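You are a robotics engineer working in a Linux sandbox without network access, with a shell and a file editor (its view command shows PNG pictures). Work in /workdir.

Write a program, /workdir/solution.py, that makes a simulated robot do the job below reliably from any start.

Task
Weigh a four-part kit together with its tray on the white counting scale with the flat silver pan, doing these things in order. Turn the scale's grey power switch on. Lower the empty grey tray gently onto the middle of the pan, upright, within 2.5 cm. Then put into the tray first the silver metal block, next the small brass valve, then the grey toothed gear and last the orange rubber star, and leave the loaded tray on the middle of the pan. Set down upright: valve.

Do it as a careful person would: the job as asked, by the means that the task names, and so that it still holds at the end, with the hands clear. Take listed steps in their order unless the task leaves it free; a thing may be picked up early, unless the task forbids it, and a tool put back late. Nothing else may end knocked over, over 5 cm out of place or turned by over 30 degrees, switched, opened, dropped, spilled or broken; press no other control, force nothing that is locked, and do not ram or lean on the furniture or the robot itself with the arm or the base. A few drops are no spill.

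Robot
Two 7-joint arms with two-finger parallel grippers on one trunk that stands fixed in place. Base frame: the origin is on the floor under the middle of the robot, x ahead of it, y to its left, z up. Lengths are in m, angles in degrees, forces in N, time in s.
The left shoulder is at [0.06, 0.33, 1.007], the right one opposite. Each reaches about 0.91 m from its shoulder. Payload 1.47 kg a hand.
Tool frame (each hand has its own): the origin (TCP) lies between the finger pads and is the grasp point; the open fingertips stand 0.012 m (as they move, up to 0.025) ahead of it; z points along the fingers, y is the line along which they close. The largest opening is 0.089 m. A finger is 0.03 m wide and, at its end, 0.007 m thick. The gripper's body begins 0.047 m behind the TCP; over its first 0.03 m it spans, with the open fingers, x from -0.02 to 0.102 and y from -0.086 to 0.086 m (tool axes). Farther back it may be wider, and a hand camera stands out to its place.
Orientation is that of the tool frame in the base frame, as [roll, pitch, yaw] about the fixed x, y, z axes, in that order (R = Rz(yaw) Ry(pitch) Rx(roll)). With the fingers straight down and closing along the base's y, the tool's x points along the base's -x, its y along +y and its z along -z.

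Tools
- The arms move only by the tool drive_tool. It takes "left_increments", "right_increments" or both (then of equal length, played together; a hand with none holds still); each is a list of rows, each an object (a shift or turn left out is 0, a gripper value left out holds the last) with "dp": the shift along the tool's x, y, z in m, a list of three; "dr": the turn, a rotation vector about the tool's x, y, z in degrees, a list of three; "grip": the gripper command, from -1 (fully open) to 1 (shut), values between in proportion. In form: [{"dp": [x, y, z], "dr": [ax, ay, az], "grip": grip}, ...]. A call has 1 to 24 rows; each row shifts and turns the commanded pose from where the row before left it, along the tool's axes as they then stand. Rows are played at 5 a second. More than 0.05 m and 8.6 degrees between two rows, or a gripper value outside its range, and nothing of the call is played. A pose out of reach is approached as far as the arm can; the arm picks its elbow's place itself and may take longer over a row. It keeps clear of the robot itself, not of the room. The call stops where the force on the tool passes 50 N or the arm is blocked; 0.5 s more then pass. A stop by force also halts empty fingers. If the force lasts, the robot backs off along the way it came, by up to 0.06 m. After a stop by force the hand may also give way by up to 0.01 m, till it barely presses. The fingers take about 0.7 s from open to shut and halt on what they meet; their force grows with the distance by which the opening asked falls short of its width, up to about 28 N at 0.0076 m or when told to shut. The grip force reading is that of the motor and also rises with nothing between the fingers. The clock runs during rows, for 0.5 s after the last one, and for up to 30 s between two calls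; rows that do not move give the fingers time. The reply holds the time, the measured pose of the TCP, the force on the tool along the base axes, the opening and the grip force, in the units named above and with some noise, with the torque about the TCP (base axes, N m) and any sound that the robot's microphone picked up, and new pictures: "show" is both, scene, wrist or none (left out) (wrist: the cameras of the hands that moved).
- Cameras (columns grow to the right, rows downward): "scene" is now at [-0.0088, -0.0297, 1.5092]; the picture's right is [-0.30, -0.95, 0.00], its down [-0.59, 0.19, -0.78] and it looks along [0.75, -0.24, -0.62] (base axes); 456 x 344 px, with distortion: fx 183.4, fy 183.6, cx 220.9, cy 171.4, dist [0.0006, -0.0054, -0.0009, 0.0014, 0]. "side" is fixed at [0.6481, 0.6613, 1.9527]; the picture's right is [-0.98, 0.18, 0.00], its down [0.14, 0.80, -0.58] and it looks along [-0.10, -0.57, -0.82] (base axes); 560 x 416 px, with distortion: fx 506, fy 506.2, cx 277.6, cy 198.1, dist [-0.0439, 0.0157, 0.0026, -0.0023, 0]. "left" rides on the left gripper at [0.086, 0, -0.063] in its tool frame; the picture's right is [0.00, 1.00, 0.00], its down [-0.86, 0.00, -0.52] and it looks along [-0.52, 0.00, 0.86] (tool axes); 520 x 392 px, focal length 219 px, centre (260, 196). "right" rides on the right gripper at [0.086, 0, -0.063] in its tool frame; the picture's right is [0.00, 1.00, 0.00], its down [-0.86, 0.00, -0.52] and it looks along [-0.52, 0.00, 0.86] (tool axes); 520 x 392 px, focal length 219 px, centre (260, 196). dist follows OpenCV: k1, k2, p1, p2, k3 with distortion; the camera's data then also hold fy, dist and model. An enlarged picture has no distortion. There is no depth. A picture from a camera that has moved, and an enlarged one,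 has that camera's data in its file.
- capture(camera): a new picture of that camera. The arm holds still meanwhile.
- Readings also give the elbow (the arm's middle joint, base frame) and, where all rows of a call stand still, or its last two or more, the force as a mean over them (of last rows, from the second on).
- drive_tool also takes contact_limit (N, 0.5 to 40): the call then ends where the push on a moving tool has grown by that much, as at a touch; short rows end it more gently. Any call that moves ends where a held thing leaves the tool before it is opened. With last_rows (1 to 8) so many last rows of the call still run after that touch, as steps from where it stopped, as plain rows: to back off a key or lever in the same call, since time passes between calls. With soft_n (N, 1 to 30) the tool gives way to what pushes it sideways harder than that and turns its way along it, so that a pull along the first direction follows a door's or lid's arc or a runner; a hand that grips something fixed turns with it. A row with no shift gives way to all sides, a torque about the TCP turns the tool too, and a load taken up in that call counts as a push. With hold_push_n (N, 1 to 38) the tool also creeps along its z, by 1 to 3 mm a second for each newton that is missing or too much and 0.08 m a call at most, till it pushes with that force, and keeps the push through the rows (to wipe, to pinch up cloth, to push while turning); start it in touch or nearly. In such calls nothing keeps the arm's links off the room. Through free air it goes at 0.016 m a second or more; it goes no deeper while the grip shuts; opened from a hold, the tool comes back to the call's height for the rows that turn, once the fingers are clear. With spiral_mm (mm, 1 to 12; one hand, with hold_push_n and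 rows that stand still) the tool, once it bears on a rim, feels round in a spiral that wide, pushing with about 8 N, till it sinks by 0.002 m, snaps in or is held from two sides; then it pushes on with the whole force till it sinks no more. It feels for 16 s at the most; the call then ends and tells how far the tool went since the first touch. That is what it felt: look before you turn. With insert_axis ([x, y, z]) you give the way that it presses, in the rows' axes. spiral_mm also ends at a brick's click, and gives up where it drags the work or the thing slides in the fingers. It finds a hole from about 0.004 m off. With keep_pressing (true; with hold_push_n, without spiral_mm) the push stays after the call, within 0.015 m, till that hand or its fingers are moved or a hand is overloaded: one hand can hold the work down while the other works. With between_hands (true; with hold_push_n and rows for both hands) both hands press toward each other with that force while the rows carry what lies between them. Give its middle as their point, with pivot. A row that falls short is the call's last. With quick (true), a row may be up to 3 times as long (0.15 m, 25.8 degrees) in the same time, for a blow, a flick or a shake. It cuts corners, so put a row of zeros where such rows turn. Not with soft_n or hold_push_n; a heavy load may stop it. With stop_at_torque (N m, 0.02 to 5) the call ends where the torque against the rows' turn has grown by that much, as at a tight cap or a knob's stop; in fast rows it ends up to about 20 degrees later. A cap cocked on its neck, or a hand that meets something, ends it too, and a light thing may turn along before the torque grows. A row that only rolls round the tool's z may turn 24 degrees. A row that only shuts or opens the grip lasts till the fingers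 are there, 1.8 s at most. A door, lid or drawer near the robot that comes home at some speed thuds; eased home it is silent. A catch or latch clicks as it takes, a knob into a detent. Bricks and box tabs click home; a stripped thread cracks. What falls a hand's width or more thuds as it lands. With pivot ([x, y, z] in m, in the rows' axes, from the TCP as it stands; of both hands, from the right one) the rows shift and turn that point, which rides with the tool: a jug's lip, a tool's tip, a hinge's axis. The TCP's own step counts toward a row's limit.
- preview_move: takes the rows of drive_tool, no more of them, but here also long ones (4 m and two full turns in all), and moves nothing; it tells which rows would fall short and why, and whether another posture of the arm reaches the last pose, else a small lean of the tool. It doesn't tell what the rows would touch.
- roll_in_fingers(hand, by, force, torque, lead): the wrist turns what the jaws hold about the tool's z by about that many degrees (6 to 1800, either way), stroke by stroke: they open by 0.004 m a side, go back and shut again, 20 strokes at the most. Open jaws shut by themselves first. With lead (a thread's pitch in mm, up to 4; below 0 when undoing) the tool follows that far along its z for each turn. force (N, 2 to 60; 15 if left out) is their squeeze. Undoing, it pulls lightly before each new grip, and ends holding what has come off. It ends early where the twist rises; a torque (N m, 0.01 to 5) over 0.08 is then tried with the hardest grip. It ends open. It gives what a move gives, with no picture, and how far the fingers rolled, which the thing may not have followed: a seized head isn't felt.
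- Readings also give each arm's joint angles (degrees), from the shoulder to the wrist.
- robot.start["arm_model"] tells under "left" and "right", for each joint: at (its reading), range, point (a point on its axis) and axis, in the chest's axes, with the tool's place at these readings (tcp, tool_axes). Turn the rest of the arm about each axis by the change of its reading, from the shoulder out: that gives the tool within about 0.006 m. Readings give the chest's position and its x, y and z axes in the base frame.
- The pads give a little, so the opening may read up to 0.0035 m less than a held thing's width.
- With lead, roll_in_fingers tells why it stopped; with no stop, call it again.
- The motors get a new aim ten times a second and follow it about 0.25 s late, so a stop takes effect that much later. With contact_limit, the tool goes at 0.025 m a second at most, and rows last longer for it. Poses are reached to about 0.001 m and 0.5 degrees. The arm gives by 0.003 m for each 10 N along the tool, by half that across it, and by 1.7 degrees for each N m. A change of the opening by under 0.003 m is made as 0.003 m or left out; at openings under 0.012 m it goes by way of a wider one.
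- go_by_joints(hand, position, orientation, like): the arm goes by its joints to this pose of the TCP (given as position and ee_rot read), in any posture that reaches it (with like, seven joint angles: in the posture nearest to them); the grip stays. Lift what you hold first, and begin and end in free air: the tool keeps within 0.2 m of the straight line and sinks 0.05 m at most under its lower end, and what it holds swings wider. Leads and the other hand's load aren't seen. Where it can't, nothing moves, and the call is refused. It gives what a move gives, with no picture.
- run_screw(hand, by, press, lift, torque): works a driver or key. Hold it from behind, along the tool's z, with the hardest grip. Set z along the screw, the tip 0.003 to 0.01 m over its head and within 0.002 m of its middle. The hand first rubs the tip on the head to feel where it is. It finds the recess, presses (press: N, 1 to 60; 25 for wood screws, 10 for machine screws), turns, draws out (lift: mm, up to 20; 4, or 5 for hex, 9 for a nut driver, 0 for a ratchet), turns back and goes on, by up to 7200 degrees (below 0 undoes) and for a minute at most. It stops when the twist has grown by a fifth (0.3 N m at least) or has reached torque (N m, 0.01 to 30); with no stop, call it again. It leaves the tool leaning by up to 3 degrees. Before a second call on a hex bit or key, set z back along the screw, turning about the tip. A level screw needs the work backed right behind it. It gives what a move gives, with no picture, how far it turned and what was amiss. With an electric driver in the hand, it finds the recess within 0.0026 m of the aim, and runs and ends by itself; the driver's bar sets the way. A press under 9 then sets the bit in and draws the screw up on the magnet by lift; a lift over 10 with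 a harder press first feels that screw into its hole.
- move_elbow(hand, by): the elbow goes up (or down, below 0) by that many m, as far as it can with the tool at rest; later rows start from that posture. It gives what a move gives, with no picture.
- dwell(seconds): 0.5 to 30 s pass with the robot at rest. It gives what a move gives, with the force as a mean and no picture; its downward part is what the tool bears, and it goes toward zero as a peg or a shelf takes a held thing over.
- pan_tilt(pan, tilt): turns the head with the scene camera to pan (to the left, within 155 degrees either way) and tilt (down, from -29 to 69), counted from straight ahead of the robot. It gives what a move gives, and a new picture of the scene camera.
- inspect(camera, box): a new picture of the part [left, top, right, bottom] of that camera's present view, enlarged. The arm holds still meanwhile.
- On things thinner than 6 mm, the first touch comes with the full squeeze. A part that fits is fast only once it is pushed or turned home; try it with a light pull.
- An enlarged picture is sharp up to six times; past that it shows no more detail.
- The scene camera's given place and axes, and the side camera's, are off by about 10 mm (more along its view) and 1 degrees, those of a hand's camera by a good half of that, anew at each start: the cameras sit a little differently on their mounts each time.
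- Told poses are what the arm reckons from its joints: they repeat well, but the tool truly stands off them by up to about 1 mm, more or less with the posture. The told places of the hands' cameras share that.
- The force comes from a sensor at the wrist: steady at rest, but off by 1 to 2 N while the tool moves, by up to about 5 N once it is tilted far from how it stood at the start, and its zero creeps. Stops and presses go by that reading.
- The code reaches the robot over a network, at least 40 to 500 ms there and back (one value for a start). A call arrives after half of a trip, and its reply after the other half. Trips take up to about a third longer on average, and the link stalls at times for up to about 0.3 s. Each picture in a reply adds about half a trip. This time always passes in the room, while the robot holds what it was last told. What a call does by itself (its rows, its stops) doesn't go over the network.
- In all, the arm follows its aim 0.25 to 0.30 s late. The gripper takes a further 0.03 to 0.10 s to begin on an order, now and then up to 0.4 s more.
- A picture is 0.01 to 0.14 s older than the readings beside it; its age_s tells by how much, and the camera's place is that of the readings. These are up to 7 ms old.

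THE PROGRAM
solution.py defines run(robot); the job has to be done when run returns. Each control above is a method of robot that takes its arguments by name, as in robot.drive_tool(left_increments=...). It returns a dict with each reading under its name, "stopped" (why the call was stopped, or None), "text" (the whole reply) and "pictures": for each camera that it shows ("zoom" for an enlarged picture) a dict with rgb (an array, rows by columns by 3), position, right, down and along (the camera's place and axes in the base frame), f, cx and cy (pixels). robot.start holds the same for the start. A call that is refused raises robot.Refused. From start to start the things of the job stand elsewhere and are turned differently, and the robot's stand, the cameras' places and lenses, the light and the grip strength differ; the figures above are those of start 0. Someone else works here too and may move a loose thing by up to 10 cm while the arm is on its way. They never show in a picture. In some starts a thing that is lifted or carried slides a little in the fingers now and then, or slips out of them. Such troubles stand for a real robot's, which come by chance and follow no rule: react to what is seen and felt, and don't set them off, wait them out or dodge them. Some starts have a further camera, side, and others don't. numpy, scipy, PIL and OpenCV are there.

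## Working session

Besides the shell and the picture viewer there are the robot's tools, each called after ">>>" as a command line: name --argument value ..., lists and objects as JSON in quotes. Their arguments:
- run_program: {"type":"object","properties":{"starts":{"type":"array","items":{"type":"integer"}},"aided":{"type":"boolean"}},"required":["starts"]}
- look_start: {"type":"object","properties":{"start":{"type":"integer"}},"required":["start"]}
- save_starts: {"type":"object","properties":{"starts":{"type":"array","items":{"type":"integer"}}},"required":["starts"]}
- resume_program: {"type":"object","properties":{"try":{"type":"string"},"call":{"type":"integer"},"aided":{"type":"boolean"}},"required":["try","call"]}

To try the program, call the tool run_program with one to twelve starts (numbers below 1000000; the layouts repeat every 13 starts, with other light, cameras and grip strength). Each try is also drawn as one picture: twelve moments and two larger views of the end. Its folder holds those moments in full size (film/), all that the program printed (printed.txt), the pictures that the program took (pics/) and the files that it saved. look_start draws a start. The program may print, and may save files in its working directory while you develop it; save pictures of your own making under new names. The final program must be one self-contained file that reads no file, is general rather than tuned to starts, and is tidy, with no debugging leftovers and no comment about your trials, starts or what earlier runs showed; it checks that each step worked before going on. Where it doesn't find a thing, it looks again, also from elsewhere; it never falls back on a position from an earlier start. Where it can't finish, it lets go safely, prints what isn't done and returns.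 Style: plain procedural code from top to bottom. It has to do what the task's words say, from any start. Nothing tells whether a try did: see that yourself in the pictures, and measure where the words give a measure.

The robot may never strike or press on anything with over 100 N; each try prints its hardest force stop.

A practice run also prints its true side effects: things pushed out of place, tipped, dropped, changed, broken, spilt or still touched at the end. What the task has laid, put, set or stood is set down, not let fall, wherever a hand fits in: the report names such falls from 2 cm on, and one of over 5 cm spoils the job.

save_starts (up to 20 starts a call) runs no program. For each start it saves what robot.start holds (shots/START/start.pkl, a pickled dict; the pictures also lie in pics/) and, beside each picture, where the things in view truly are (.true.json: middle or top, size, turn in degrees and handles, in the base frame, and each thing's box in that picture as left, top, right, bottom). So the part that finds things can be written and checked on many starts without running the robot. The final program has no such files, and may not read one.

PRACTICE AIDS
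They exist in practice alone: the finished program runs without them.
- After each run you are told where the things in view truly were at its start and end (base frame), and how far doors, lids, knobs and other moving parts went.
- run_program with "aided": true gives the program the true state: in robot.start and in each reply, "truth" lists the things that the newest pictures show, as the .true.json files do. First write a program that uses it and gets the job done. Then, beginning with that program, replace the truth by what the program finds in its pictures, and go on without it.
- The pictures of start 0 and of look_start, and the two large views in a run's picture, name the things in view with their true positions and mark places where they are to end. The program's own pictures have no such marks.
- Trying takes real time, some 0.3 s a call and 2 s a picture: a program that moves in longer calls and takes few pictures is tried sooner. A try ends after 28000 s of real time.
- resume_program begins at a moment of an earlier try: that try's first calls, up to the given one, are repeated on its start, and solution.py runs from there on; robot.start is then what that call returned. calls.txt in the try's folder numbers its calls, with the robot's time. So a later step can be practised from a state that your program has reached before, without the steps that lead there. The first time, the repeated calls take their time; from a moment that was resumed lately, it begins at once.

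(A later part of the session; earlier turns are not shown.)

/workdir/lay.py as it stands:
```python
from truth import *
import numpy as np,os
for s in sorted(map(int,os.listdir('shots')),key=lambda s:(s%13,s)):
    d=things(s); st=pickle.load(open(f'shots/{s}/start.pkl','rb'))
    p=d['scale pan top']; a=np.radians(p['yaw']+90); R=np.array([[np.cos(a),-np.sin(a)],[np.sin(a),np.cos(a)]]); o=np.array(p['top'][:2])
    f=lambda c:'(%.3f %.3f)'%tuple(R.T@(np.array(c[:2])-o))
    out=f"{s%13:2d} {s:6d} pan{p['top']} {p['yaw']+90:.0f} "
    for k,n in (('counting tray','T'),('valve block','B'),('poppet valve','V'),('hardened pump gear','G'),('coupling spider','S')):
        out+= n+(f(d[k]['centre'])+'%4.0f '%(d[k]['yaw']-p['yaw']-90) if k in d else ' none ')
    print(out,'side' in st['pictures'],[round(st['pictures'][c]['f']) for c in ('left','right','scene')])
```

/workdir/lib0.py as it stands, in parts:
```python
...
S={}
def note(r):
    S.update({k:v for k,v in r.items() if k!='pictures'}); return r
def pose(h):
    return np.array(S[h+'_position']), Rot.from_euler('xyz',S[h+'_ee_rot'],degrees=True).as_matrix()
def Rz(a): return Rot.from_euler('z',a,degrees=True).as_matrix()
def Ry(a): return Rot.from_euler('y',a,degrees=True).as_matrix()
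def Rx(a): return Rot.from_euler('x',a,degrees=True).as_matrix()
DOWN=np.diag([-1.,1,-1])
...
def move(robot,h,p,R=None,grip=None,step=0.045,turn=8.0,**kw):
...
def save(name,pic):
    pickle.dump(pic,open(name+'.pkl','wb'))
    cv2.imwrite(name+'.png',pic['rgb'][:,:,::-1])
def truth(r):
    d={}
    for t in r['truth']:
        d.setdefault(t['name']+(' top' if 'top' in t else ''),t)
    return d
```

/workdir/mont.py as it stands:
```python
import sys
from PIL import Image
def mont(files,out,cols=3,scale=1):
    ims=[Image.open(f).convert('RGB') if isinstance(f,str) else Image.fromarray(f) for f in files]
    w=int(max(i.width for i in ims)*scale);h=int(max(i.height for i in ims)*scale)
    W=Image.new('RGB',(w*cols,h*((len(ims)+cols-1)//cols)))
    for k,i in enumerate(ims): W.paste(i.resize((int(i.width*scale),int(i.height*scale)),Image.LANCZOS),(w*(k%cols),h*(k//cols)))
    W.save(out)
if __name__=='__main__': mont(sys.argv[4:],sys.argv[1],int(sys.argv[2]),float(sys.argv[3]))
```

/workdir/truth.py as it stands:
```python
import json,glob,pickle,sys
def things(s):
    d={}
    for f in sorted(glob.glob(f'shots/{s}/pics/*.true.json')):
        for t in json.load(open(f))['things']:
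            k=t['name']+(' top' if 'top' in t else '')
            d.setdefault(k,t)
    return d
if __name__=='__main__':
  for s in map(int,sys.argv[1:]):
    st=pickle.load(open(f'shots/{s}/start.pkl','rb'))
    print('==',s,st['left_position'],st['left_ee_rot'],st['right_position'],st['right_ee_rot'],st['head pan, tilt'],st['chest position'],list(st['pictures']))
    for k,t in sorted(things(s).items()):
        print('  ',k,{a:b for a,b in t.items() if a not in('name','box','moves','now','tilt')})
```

View /workdir/v/m.png

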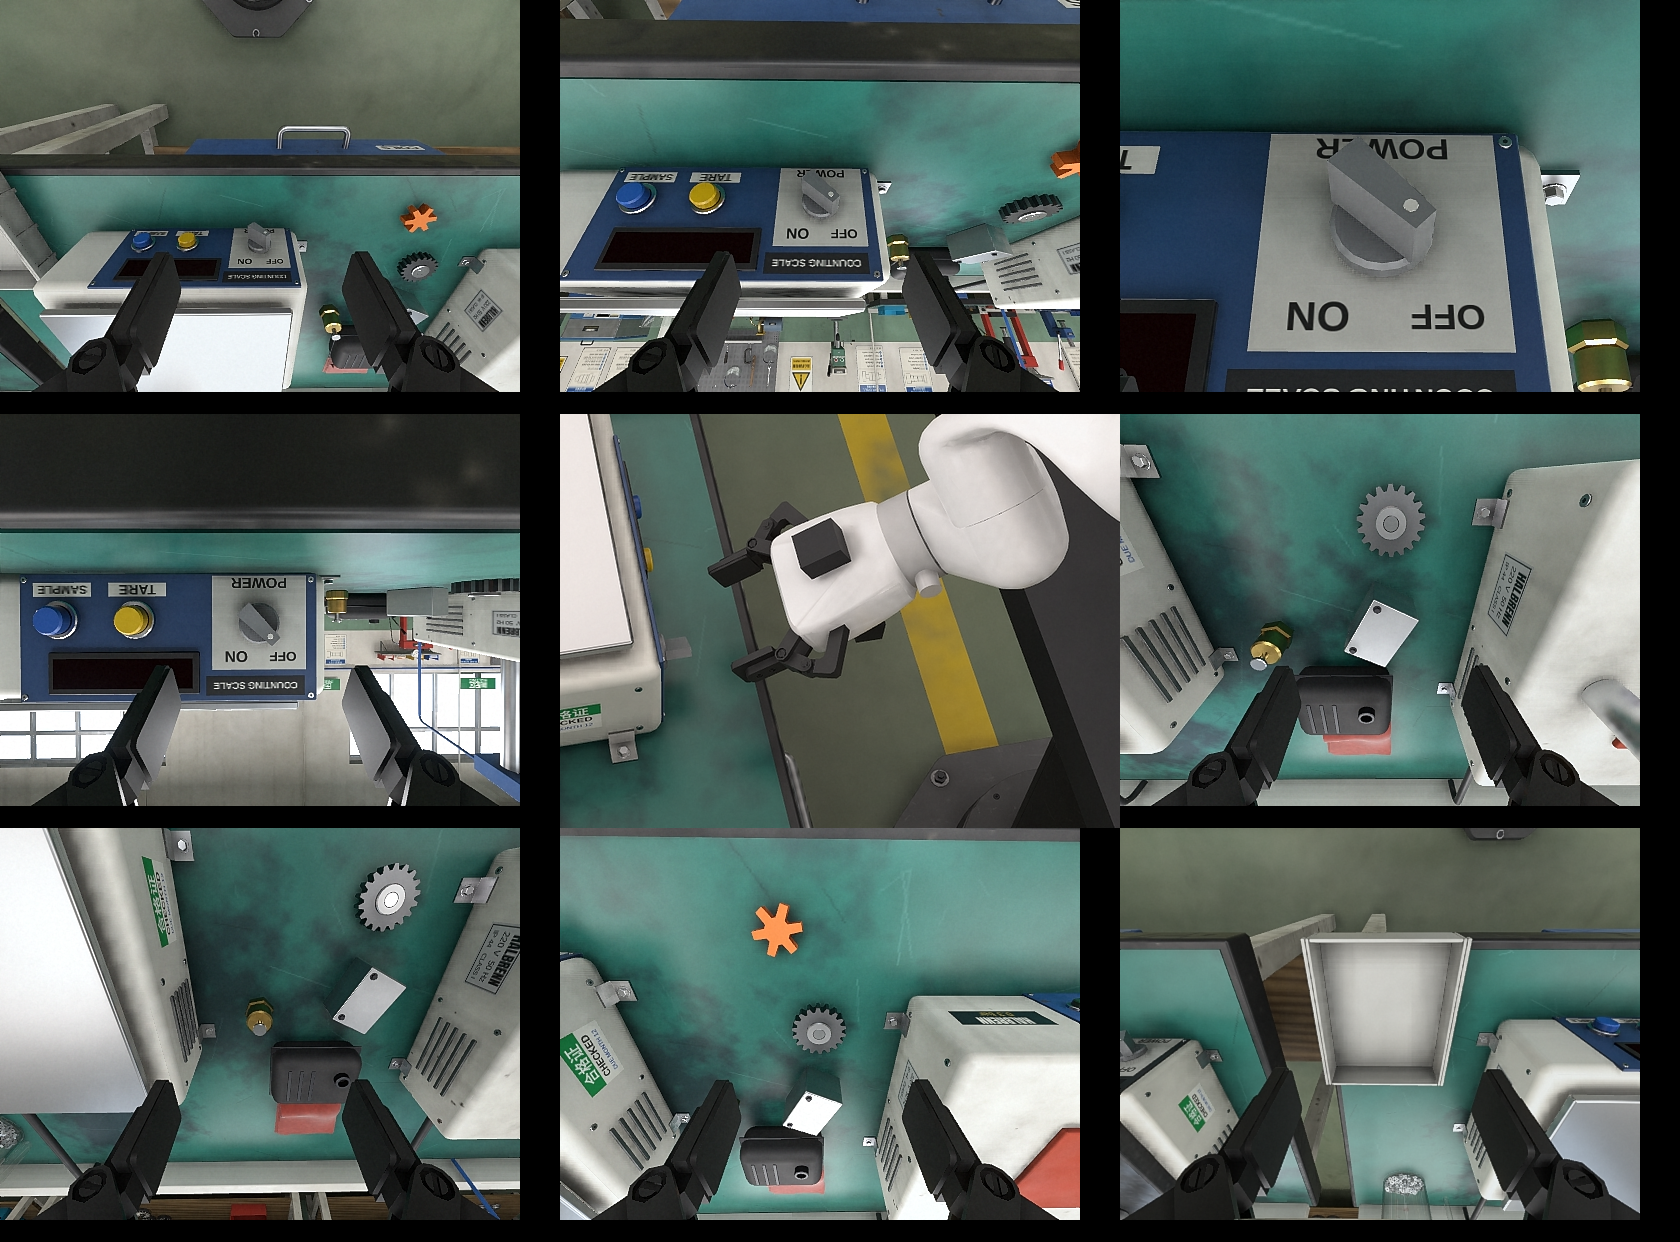

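```bash
cd /workdir; python3 -c "
import pickle,os,numpy as np
from scipy.spatial.transform import Rotation as Rot
for s in sorted(map(int,os.listdir('shots'))):
    st=pickle.load(open(f'shots/{s}/start.pkl','rb'))
    o=str(s)
    for h in('left','right'):
        R=Rot.from_euler('xyz',st[h+'_ee_rot'],degrees=True).as_matrix();c=st['pictures'][h]
        o+=f\" {(R.T@(c['position']-st[h+'_position'])).round(3)} {(R.T@c['along']).round(2)} {(R.T@c['right']).round(2)} {c['rgb'].shape[:2]} {'dist' in c}\"
    print(o, st['pictures']['scene']['position'].round(2))
" | head -16
cat > ex2.py <<'E'
def run(robot):
    note(robot.start)
    # right camera looks horizontally at left gripper
    move(robot,'left',[0.45,0.15,1.15],DOWN)
    # right hand: camera looking along +y
    R=Rx(60)@Rz(90)@DOWN
    move(robot,'right',[0.45,-0.2,1.22],Rz(90)@DOWN)
    r=move(robot,'right',[0.45,-0.15,1.28],R)
    k=0
    for yaw,g in((0,-1),(90,-1),(90,0),(90,1),(-90,1),(0,1)):
        move(robot,'left',[0.45,0.15,1.15],Rz(yaw)@DOWN,grip=g)
        r=note(robot.drive_tool(left_increments=[{'grip':g}]*3))
        r=robot.inspect(camera='right',box=[130,60,390,330]);p=r['pictures']['zoom']
        p['tool']=pose('left');p['open']=S['left_opening'];p['own']=pose('right');print(S['left_opening'],S['left_joint angles'])
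        save(f'g{k}',p);k+=1
    for g in (-1,-.75,-.5,-.25,0,.25,.5,.75,.9,1):
        r=note(robot.drive_tool(left_increments=[{'grip':g}]));print(g,S['left_opening'],S['left_finger_force'],S['clock'])
    print(robot.preview_move(left_increments=[{'dp':[-0.5,0,0]}]))
    print(robot.preview_move(left_increments=[{'dp':[-0.1,0,0]},{'dr':[0,0,100]},{'dr':[0,0,100]},{'dr':[0,0,100]}]))
E
cat lib0.py ex2.py > solution.py
```

```text
0 [ 0.086  0.    -0.063] [-0.52  0.    0.86] [0. 1. 0.] (392, 520) False [ 0.086 -0.    -0.064] [-0.52  0.    0.86] [0. 1. 0.] (392, 520) False [-0.01 -0.03  1.51]
1 [ 0.086  0.    -0.062] [-0.52 -0.    0.86] [0. 1. 0.] (392, 520) False [ 0.086 -0.    -0.064] [-0.52 -0.    0.86] [0. 1. 0.] (392, 520) False [-0.01  0.    1.49]
2 [ 0.086  0.    -0.063] [-0.52 -0.    0.86] [-0.  1. -0.] (392, 520) False [ 0.086 -0.001 -0.064] [-0.52 -0.    0.86] [-0.  1. -0.] (392, 520) False [-0.02 -0.02  1.49]
3 [ 0.087  0.    -0.062] [-0.52  0.    0.86] [0. 1. 0.] (392, 520) False [ 0.086 -0.    -0.063] [-0.52  0.    0.86] [0. 1. 0.] (392, 520) False [-0.05 -0.06  1.48]
4 [ 0.086 -0.    -0.062] [-0.52  0.    0.86] [0. 1. 0.] (392, 520) False [ 0.085  0.    -0.062] [-0.52  0.    0.86] [0. 1. 0.] (392, 520) False [-0.01  0.01  1.5 ]
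5 [ 0.086  0.    -0.063] [-0.51 -0.    0.86] [-0.  1.  0.] (392, 520) False [ 0.086 -0.    -0.063] [-0.52 -0.    0.86] [-0.  1.  0.] (392, 520) False [-0.02  0.    1.49]
6 [ 0.086 -0.    -0.063] [-0.52 -0.    0.86] [0. 1. 0.] (392, 520) False [ 0.086  0.    -0.063] [-0.52 -0.    0.86] [0. 1. 0.] (392, 520) False [-0.03 -0.04  1.49]
7 [ 0.086 -0.    -0.062] [-0.52 -0.    0.86] [-0.  1.  0.] (392, 520) False [ 0.086  0.001 -0.064] [-0.52 -0.    0.86] [-0.  1.  0.] (392, 520) False [-0.02 -0.03  1.49]
8 [ 0.086  0.    -0.062] [-0.52 -0.    0.86] [-0.  1.  0.] (392, 520) False [ 0.087 -0.    -0.064] [-0.52 -0.    0.86] [-0.  1. -0.] (392, 520) False [-0.01  0.01  1.5 ]
9 [ 0.086  0.    -0.063] [-0.52 -0.    0.86] [0. 1. 0.] (392, 520) False [ 0.087 -0.    -0.063] [-0.52  0.    0.86] [-0.  1. -0.] (392, 520) False [-0.01  0.01  1.49]
10 [ 0.086 -0.    -0.062] [-0.52  0.    0.86] [ 0.  1. -0.] (392, 520) False [ 0.086  0.    -0.063] [-0.52  0.    0.86] [-0.  1. -0.] (392, 520) False [-0.01 -0.    1.51]
11 [ 0.086 -0.    -0.063] [-0.52  0.    0.86] [ 0.  1. -0.] (392, 520) False [ 0.086  0.    -0.063] [-0.52  0.    0.86] [ 0.  1. -0.] (392, 520) False [-0.02 -0.05  1.51]
12 [ 0.087 -0.    -0.062] [-0.52  0.    0.86] [ 0.  1. -0.] (392, 520) False [ 0.086  0.    -0.063] [-0.52  0.    0.86] [ 0.  1. -0.] (392, 520) False [-0.01 -0.01  1.49]
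13 [ 0.086 -0.    -0.063] [-0.52 -0.    0.86] [-0.  1. -0.] (392, 520) False [ 0.086  0.    -0.064] [-0.52  0.    0.86] [-0.  1. -0.] (392, 520) False [-0.01 -0.02  1.51]
14 [ 0.086  0.    -0.063] [-0.52 -0.    0.86] [0. 1. 0.] (392, 520) False [ 0.087 -0.    -0.064] [-0.52 -0.    0.86] [0. 1. 0.] (392, 520) False [-0.01  0.    1.5 ]
15 [ 0.085  0.    -0.061] [-0.52  0.    0.86] [0. 1. 0.] (392, 520) False [ 0.086  0.    -0.064] [-0.52  0.    0.86] [ 0.  1. -0.] (392, 520) False [-0.01 -0.02  1.49]
```

>>> run_program --starts '[0]'

```text
start 0: the program ran to its end; ended at 42 s after 33 calls; force stops 0; side effects: none; picture: runs/004_start0/film.png
truly, at the start (base frame, m): counting scale power switch middle [0.526, 0.003, 0.843], turned to 0.0 degrees (shut 0.0, open 90.0); counting tray middle [0.533, -0.415, 0.82], turned -90.0 degrees; scale pan top [0.68, -0.1, 0.926], turned -90.0 degrees; valve block middle [0.722, 0.265, 0.822], turned 153.0 degrees; counting tray top [0.533, -0.415, 0.804], turned -90.0 degrees; poppet valve middle [0.749, 0.143, 0.82], turned -168.0 degrees; hardened pump gear middle [0.621, 0.274, 0.809], turned 180.0 degrees; coupling spider middle [0.517, 0.237, 0.807], turned 91.0 degrees; counting scale tare button middle [0.529, -0.095, 0.84], slid to -0.0 (shut 0.0, open 0.004); counting scale sample button middle [0.529, -0.155, 0.84], slid to -0.0 (shut 0.0, open 0.004); scale pan middle [0.68, -0.1, 0.921], slid to -0.0 (shut 0.0, open 0.005)
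truly, at the end (base frame, m): counting scale power switch middle [0.526, 0.003, 0.843], turned to 0.0 degrees (shut 0.0, open 90.0); counting tray middle [0.533, -0.415, 0.82], turned -90.0 degrees; scale pan top [0.68, -0.1, 0.926], turned -90.0 degrees; valve block middle [0.722, 0.265, 0.822], turned 153.0 degrees; counting tray top [0.533, -0.415, 0.804], turned -90.0 degrees; poppet valve middle [0.749, 0.143, 0.82], turned -168.0 degrees; hardened pump gear middle [0.621, 0.274, 0.809], turned 180.0 degrees; coupling spider middle [0.517, 0.237, 0.807], turned 91.0 degrees; counting scale tare button middle [0.529, -0.095, 0.84], slid to -0.0 (shut 0.0, open 0.004); counting scale sample button middle [0.529, -0.155, 0.84], slid to -0.0 (shut 0.0, open 0.004); scale pan middle [0.68, -0.1, 0.921], slid to -0.0 (shut 0.0, open 0.005); poppet stem middle [0.749, 0.143, 0.854], slid to -0.0 (shut 0.0, open 0.008)
truly, parts that move: counting scale power switch turns from 0 (shut) to 90 (open) degrees: 0 at the start, 0 to 0 on the way, 0 at the end; counting scale tare button slides from 0 (shut) to 4 (open) mm: -0 at the start, -0 to -0 on the way, -0 at the end; counting scale sample button slides from 0 (shut) to 4 (open) mm: -0 at the start, -0 to -0 on the way, -0 at the end; scale pan slides from 0 (shut) to 5 (open) mm: -0 at the start, -0 to -0 on the way, -0 at the end; poppet stem slides from 0 (shut) to 8 (open) mm: -0 at the start, -0 to -0 on the way, -0 at the end
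miss right 0.0257 clock: 4.1
left_position: [0.4499, 0.1498, 1.15]
left_ee_rot: [-180.0, 0.0, 179.9]
left_ft_force: [-0.1, 0.0, 0.3]
left_moment: [0.01, -0.03, 0.0]
left_opening: 0.0887
left_finger_force: 0.1
left_joint angles: [51.9, -8.1, -24.2, 94.8, -3.3, 92.6, -152.3]
left_elbow: [0.0809, 0.3389, 1.3039]
right_p
miss right 0.0615 clock: 5.4
left_position: [0.4501, 0.15, 1.15]
left_ee_rot: [-180.0, 0.0, 180.0]
left_ft_force: [-0.1, 0.0, 0.4]
left_moment: [0.0, -0.01, 0.0]
left_opening: 0.0887
left_finger_force: 0.1
left_joint angles: [51.8, -8.1, -24.2, 94.8, -3.4, 92.6, -152.3]
left_elbow: [0.081, 0.3382, 1.3039]
right_posit
0.0887 [51.8, -8.1, -24.2, 94.8, -3.3, 92.6, -152.3]
0.0887 [44.0, -7.7, -17.2, 94.7, -2.3, 92.6, -63.4]
0.0441 [43.9, -7.7, -17.2, 94.7, -2.3, 92.6, -63.1]
0.0 [43.9, -7.6, -17.2, 94.7, -2.3, 92.6, -63.0]
0.0 [29.9, -7.4, -4.6, 94.9, -0.5, 92.3, 115.1]
0.0 [-89.2, -58.3, 54.9, 89.1, 53.2, 119.9, 161.3]
-1 0.0887 0.0 32.6
-0.75 0.078 0.1 33.7
-0.5 0.0667 0.2 34.8
-0.25 0.056 0.0 35.8
0 0.0441 0.2 36.9
0.25 0.0328 0.0 37.9
0.5 0.022 0.1 39.0
0.75 0.0107 0.1 40.1
0.9 0.0041 0.0 41.1
1 0.0 22.8 42.2
{'stopped': None, 'text': 'left hand would fall short: row 1 (row 1: joint 7 at its end (1 is at the shoulder); short by 0.338 m and 0.0 degrees; no clear posture reaches the last pose from here)', 'left hand would fall short': 'row 1 (row 1: joint 7 at its end (1 is at the shoulder); short by 0.338 m and 0.0 degrees; no clear posture reaches the last pose from here)', 'pictures': {}}
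{'stopped': None, 'text': 'every row is in reach', 'every row is in reach': '', 'pictures': {}}
```

```bash
cd /workdir; cat > ov.py <<'E'
import numpy as np,cv2,pickle
def proj(p,X):
    d=np.asarray(X,float)-p['position']
    z=d@p['along']
    return np.stack([p['cx']+p['f']*(d@p['right'])/z,p['cy']+p['f']*(d@p['down'])/z],-1)
def ortho(p,o,a,b,ra,rb,res=0.0005):
    A,B=np.meshgrid(np.arange(*ra,res),np.arange(*rb,res))
    X=np.asarray(o)+A[...,None]*np.asarray(a)+B[...,None]*np.asarray(b)
    uv=proj(p,X).astype(np.float32)
    return cv2.remap(p['rgb'],uv[...,0],uv[...,1],cv2.INTER_LINEAR)
def grid(im,ra,rb,res,step=0.02,col=(255,255,0)):
    im=np.ascontiguousarray(im);o=im.copy()
    for k in range(int(np.ceil(ra[0]/step)),int(ra[1]/step)+1):
        x=int(round((k*step-ra[0])/res));cv2.line(o,(x,0),(x,im.shape[0]),col,1)
    for k in range(int(np.ceil(rb[0]/step)),int(rb[1]/step)+1):
        y=int(round((k*step-rb[0])/res));cv2.line(o,(0,y),(im.shape[1],y),col,1)
    im=cv2.addWeighted(im,.7,o,.3,0)
    for k in range(int(np.ceil(ra[0]/step)),int(ra[1]/step)+1):
        x=int(round((k*step-ra[0])/res));cv2.putText(im,'%d'%round(k*step*1000),(x-10,10),0,.33,(255,0,255),1)
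    for k in range(int(np.ceil(rb[0]/step)),int(rb[1]/step)+1):
        y=int(round((k*step-rb[0])/res));cv2.putText(im,'%d'%round(k*step*1000),(0,y+3),0,.33,(255,0,255),1)
    return im
E
python3 -c "
from ov import *;from mont import mont
ims=[]
for k in range(6):
    p=pickle.load(open(f'runs/004_start0/g{k}.pkl','rb'));o,R=p['tool']
    print(p['position'],p['along'])
    a=R[:,0] if k in(0,5) else R[:,1]
    ra,rb=(-.13,.13),(-.26,.04)
    ims.append(grid(ortho(p,o,a,R[:,2],ra,rb),ra,rb,.0005))
mont(ims,'v/m.png',3)
"
```

```text
[ 0.4193 -0.2894  1.2628] [ 0.1064  0.7752 -0.6228]
[ 0.4192 -0.2893  1.2628] [ 0.1063  0.7752 -0.6228]
[ 0.4193 -0.2893  1.2628] [ 0.1063  0.7752 -0.6228]
[ 0.4193 -0.2893  1.2628] [ 0.1064  0.7752 -0.6228]
[ 0.4192 -0.2893  1.2628] [ 0.1064  0.7752 -0.6228]
[ 0.4193 -0.2893  1.2628] [ 0.1064  0.7752 -0.6228]
```

View /workdir/v/m.png

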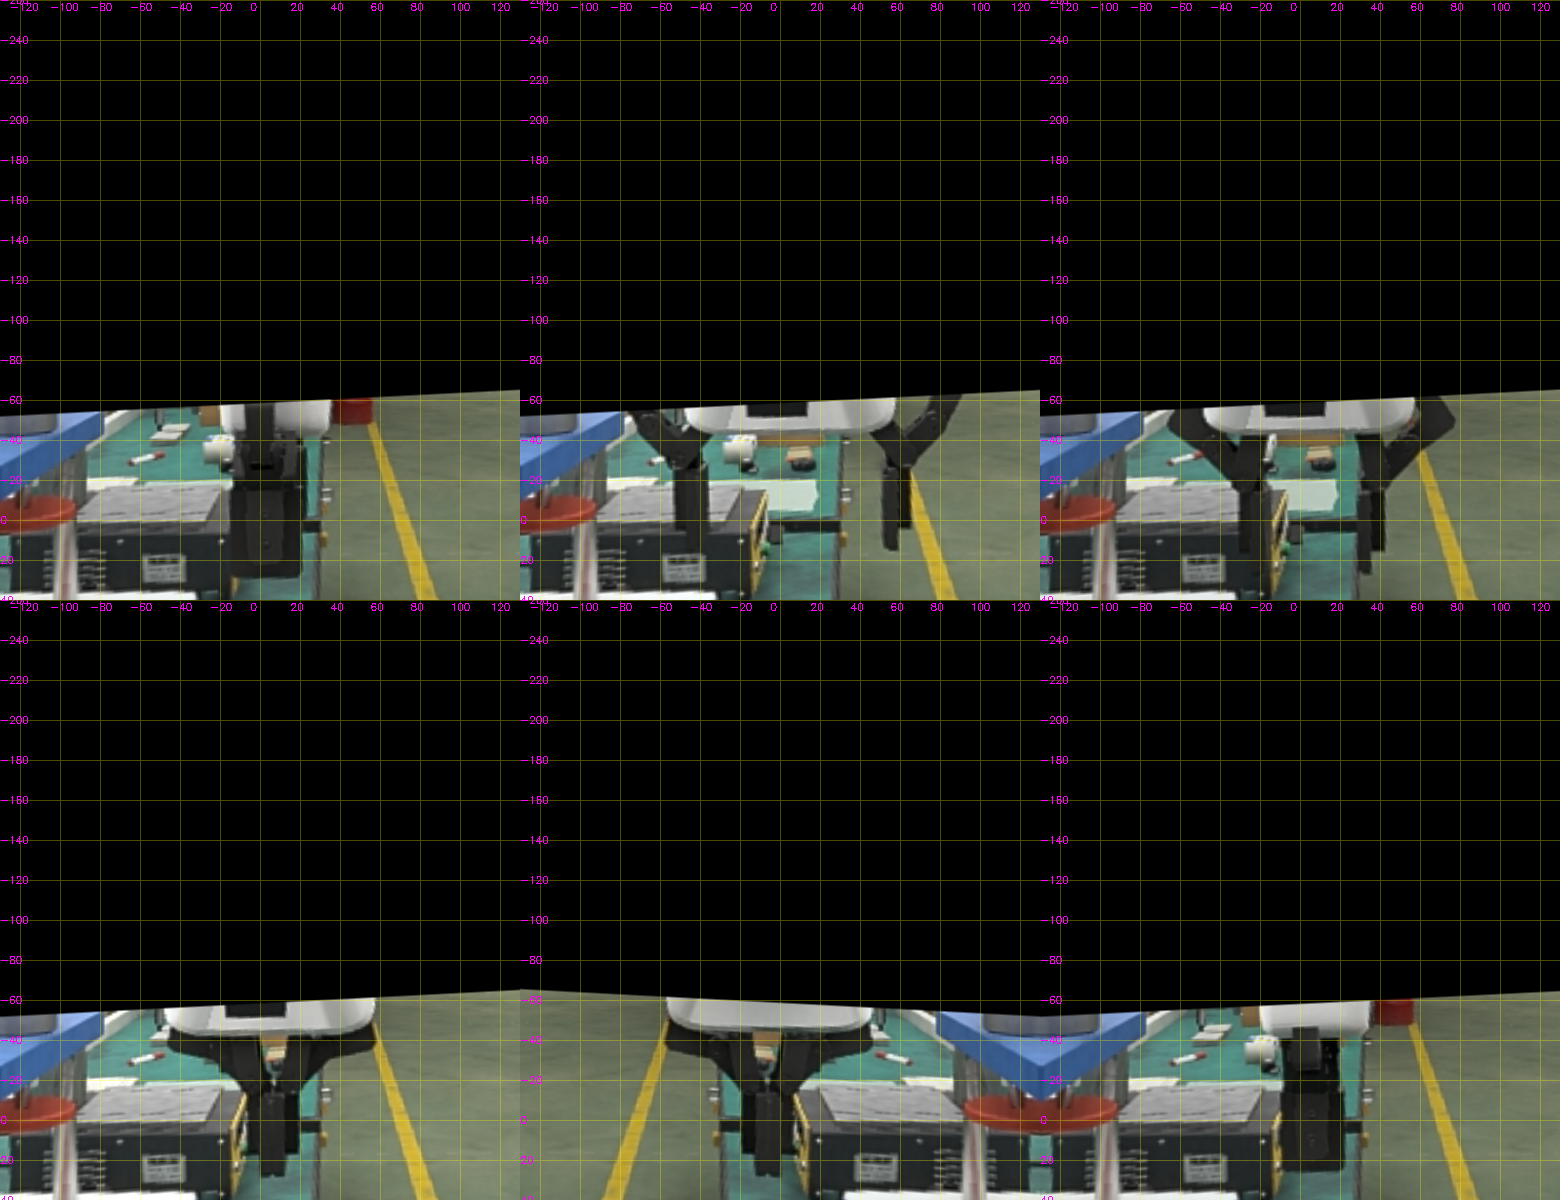

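```bash
cd /workdir
cat > ex3.py <<'E'
def snap(robot,h,name,box=None):
    r=note(robot.capture(camera=h)) if box is None else robot.inspect(camera=h,box=box)
    p=r['pictures'][h if box is None else 'zoom']
    p['tool']=pose(h if h in('left','right') else 'left');p['hand']=h;p['open']=S['left_opening'];p['left']=pose('left')
    save(name,p)
def yawto(robot,h,p,y0,y1,lean=0):
    p0=pose(h)[0]
    n=max(1,int(np.ceil(abs(y1-y0)/90)))
    for i in range(1,n+1):
        move(robot,h,p0+(np.array(p)-p0)*i/n,Rz(y0+(y1-y0)*i/n)@Ry(lean*i/n)@DOWN)
def run(robot):
    note(robot.start)
    move(robot,'right',[0.3,-0.45,1.15],DOWN)
    y=0;k=0
    for p,yy,l in [([.40,.1,1.1],0,0),([.40,.3,1.1],0,0),([.40,.55,1.1],0,0),([.50,.35,1.1],45,0),([.55,.2,1.1],90,0),([.6,.25,1.1],135,0),([.68,.2,1.1],180,15),([.62,.3,1.08],225,0),([.58,.3,1.1],270,0),([.56,.45,1.1],260,0),([.56,.55,1.1],180,30),([.6,.1,1.1],180,30),([.65,-.05,1.1],180,30),([.5,0,1.02],180,50),([.5,.5,1.02],180,60)]:
        yawto(robot,'left',p,y,yy,l);y=yy
        snap(robot,'left',f'L{k:02d}');k+=1;print(S['left_joint angles'],S['left_elbow'])
    yawto(robot,'left',[.4,.3,1.15],y,180,0)
    y=0;k=0
    for p,yy,l in [([.40,-.2,1.1],0,0),([.45,-.45,1.05],0,0),([.50,-.45,1.0],-45,0),([.55,-.45,1.0],-90,0),([.6,-.4,1.0],-180,10),([.55,-.35,1.02],-270,0),([.65,-.2,1.1],-180,30),([.55,-.1,1.1],-180,45)]:
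        yawto(robot,'right',p,y,yy,l);y=yy
        snap(robot,'right',f'R{k:02d}');k+=1;print(S['right_joint angles'],S['right_elbow'])
    # gripper seen from the other hand
    move(robot,'right',[.42,-.25,1.15],Rz(-180)@DOWN)
    move(robot,'right',[.42,-.25,1.2],Rz(-230)@DOWN)
    move(robot,'right',[.42,-.15,1.22],Rz(-270)@Ry(-55)@DOWN)
    move(robot,'left',[.42,.25,1.1],Rz(180)@DOWN)
    k=0
    for yaw,g in((180,-1),(90,-1),(90,0),(90,1)):
        move(robot,'left',[.42,.25,1.1],Rz(yaw)@DOWN,grip=g)
        note(robot.drive_tool(left_increments=[{'grip':g}]))
        snap(robot,'right',f'g{k}',[110,40,410,340]);k+=1
    snap(robot,'right','gfull')
E
cat lib0.py ex3.py > solution.py
```

```text
(no output)
```

>>> run_program --starts '[0]' --aided true

```text
start 0: the program ran to its end; ended at 83 s after 65 calls; force stops 0; side effects: none; picture: runs/005_start0/film.png
truly, at the start (base frame, m): counting scale power switch middle [0.526, 0.003, 0.843], turned to 0.0 degrees (shut 0.0, open 90.0); counting tray middle [0.533, -0.415, 0.82], turned -90.0 degrees; scale pan top [0.68, -0.1, 0.926], turned -90.0 degrees; valve block middle [0.722, 0.265, 0.822], turned 153.0 degrees; counting tray top [0.533, -0.415, 0.804], turned -90.0 degrees; poppet valve middle [0.749, 0.143, 0.82], turned -168.0 degrees; hardened pump gear middle [0.621, 0.274, 0.809], turned 180.0 degrees; coupling spider middle [0.517, 0.237, 0.807], turned 91.0 degrees; counting scale tare button middle [0.529, -0.095, 0.84], slid to -0.0 (shut 0.0, open 0.004); counting scale sample button middle [0.529, -0.155, 0.84], slid to -0.0 (shut 0.0, open 0.004); scale pan middle [0.68, -0.1, 0.921], slid to -0.0 (shut 0.0, open 0.005)
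truly, at the end (base frame, m): counting scale power switch middle [0.526, 0.003, 0.843], turned to 0.0 degrees (shut 0.0, open 90.0); counting tray middle [0.533, -0.415, 0.82], turned -90.0 degrees; scale pan top [0.68, -0.1, 0.926], turned -90.0 degrees; valve block middle [0.722, 0.265, 0.822], turned 153.0 degrees; counting tray top [0.533, -0.415, 0.804], turned -90.0 degrees; poppet valve middle [0.749, 0.143, 0.82], turned -168.0 degrees; hardened pump gear middle [0.621, 0.274, 0.809], turned 180.0 degrees; coupling spider middle [0.517, 0.237, 0.807], turned 91.0 degrees; scale pan middle [0.68, -0.1, 0.921], slid to -0.0 (shut 0.0, open 0.005); poppet stem middle [0.749, 0.143, 0.854], slid to -0.0 (shut 0.0, open 0.008); air decay tester sealing pad middle [0.72, 0.56, 1.06], slid to 0.0 (shut 0.0, open 0.08)
truly, parts that move: counting scale power switch turns from 0 (shut) to 90 (open) degrees: 0 at the start, 0 to 0 on the way, 0 at the end; counting scale tare button slides from 0 (shut) to 4 (open) mm: -0 at the start, -0 to -0 on the way, -0 at the end; counting scale sample button slides from 0 (shut) to 4 (open) mm: -0 at the start, -0 to -0 on the way, -0 at the end; scale pan slides from 0 (shut) to 5 (open) mm: -0 at the start, -0 to -0 on the way, -0 at the end; poppet stem slides from 0 (shut) to 8 (open) mm: -0 at the start, -0 to -0 on the way, -0 at the end; air decay tester sealing pad slides from 0 (shut) to 80 (open) mm: 0 at the start, 0 to 0 on the way, 0 at the end; air decay tester test button slides from 0 (shut) to 4 (open) mm: -0 at the start, -0 to -0 on the way, -0 at the end; air decay tester power switch turns from 0 (shut) to 90 (open) degrees: 0 at the start, 0 to 0 on the way, 0 at the end
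159.8] [-0.002, 0.428, 1.281]
[66.3, -55.7, -56.5, 105.1, -46.1, 107.1, -171.1] [0.009, 0.554, 1.1958]
miss left 0.0023 clock: 11.1
left_position: [0.4991, 0.3521, 1.0995]
left_ee_rot: [180.0, 0.3, -135.2]
left_ft_force: [-0.1, -0.3, 0.3]
left_moment: [0.04, -0.02, -0.01]
left_opening: 0.0887
left_finger_force: 0.0
left_joint angles: [82.0, -27.9, -66.1, 102.1, -25.5, 89.9, -116.5]
left_elbow: [0.0909, 0.454, 1.2761]
[82.0, -27.9, -66.1, 102.1, -25.5, 89.9, -116.5] [0.0909, 0.454, 1.2761]
[133.4, -18.0, -105.8, 86.2, -17.1, 89.1, -62.8] [0.1681, 0.3709, 1.281]
[144.0, -23.9, -119.9, 75.8, -20.3, 91.6, -23.4] [0.2018, 0.3769, 1.2639]
[157.8, -27.3, -129.4, 72.6, -27.3, 75.6, 26.0] [0.2271, 0.3541, 1.252]
[150.2, -22.1, -136.2, 75.7, -15.1, 88.1, 57.8] [0.204, 0.3711, 1.2638]
[146.0, -12.1, -136.6, 83.8, -8.4, 87.3, 98.7] [0.1619, 0.3549, 1.2857]
[134.0, -9.3, -143.6, 85.7, -5.3, 86.7, 70.1] [0.144, 0.3719, 1.2888]
[120.1, 7.9, -150.2, 112.6, 23.7, 49.8, -40.3] [0.0851, 0.3208, 1.3031]
miss left 0.0033 clock: 31.6
left_position: [0.5986, 0.1019, 1.0977]
left_ee_rot: [-179.6, -29.9, -0.5]
left_ft_force: [-0.3, 0.2, 0.3]
left_moment: [-0.05, -0.02, -0.04]
left_opening: 0.0887
left_finger_force: 0.1
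left_joint angles: [110.2, 20.8, -93.6, 105.3, 13.5, 47.8, 14.8]
left_elbow: [0.074, 0.217, 1.282]
rig
[110.2, 20.8, -93.6, 105.3, 13.5, 47.8, 14.8] [0.074, 0.217, 1.282]
[74.8, 40.9, -62.1, 67.2, 24.2, 62.5, 22.9] [0.1601, 0.1391, 1.2119]
[137.3, 41.4, -98.8, 132.2, 17.0, 17.5, 35.7] [-0.0431, 0.1649, 1.2321]
miss left 0.0025 clock: 40.2
left_position: [0.4982, 0.5015, 1.0208]
left_ee_rot: [-179.7, -60.2, 0.0]
left_ft_force: [-0.3, -0.2, 0.0]
left_moment: [-0.03, -0.02, 0.01]
left_opening: 0.0887
left_finger_force: 0.1
left_joint angles: [92.4, 44.1, -128.2, 150.4, 106.5, 54.8, -100.4]
left_elbow: [0.094, 0.148, 1.2401]

[92.4, 44.1, -128.2, 150.4, 106.5, 54.8, -100.4] [0.094, 0.148, 1.2401]
[72.2, -29.9, -37.8, 115.9, -17.9, 88.6, -141.3] [0.0571, -0.4449, 1.282]
[65.4, -40.4, -60.7, 115.5, -34.4, 87.6, -166.6] [0.0311, -0.504, 1.247]
[70.6, -22.8, -76.0, 114.8, -23.4, 72.4, -131.7] [0.074, -0.4429, 1.2819]
[99.7, -17.3, -105.6, 104.1, -17.5, 72.1, -90.9] [0.1271, -0.4211, 1.2821]
[115.4, -11.1, -119.1, 107.2, -10.5, 57.6, -0.2] [0.136, -0.384, 1.29]
[121.5, -3.9, -122.2, 105.7, -3.5, 72.1, 90.7] [0.123, -0.348, 1.2972]
[131.6, -7.0, -113.9, 102.4, -19.2, 47.1, 25.4] [0.1339, -0.3411, 1.2947]
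[143.3, 29.1, -120.1, 127.9, 10.2, 26.1, 21.8] [-0.009, -0.222, 1.2759]
```

```bash
cd /workdir; python3 -c "
from ov import *;from mont import mont
ims=[]
for k in range(4):
    p=pickle.load(open(f'runs/005_start0/g{k}.pkl','rb'));o,R=p['left']
    print(p['position'],p['along'])
    a=R[:,0] if k in(0,5) else R[:,1]
    ra,rb=(-.13,.13),(-.28,.04)
    ims.append(grid(ortho(p,o,a,R[:,2],ra,rb,.0006),ra,rb,.0006))
mont(ims,'v/m.png',4)
mont([f'runs/005_start0/{n}.png' for n in 'L02 L04 L06 L07 L09 L10 L13 L14 R02 R03 R04 R06'.split()],'v/m2.png',4,.85)
"
```

```text
[ 0.4193 -0.2516  1.1857] [-2.000e-04  9.978e-01 -6.660e-02]
[ 0.4193 -0.2515  1.1857] [-3.000e-04  9.978e-01 -6.660e-02]
[ 0.4193 -0.2515  1.1857] [-3.000e-04  9.978e-01 -6.660e-02]
[ 0.4193 -0.2515  1.1857] [-3.000e-04  9.978e-01 -6.660e-02]
```

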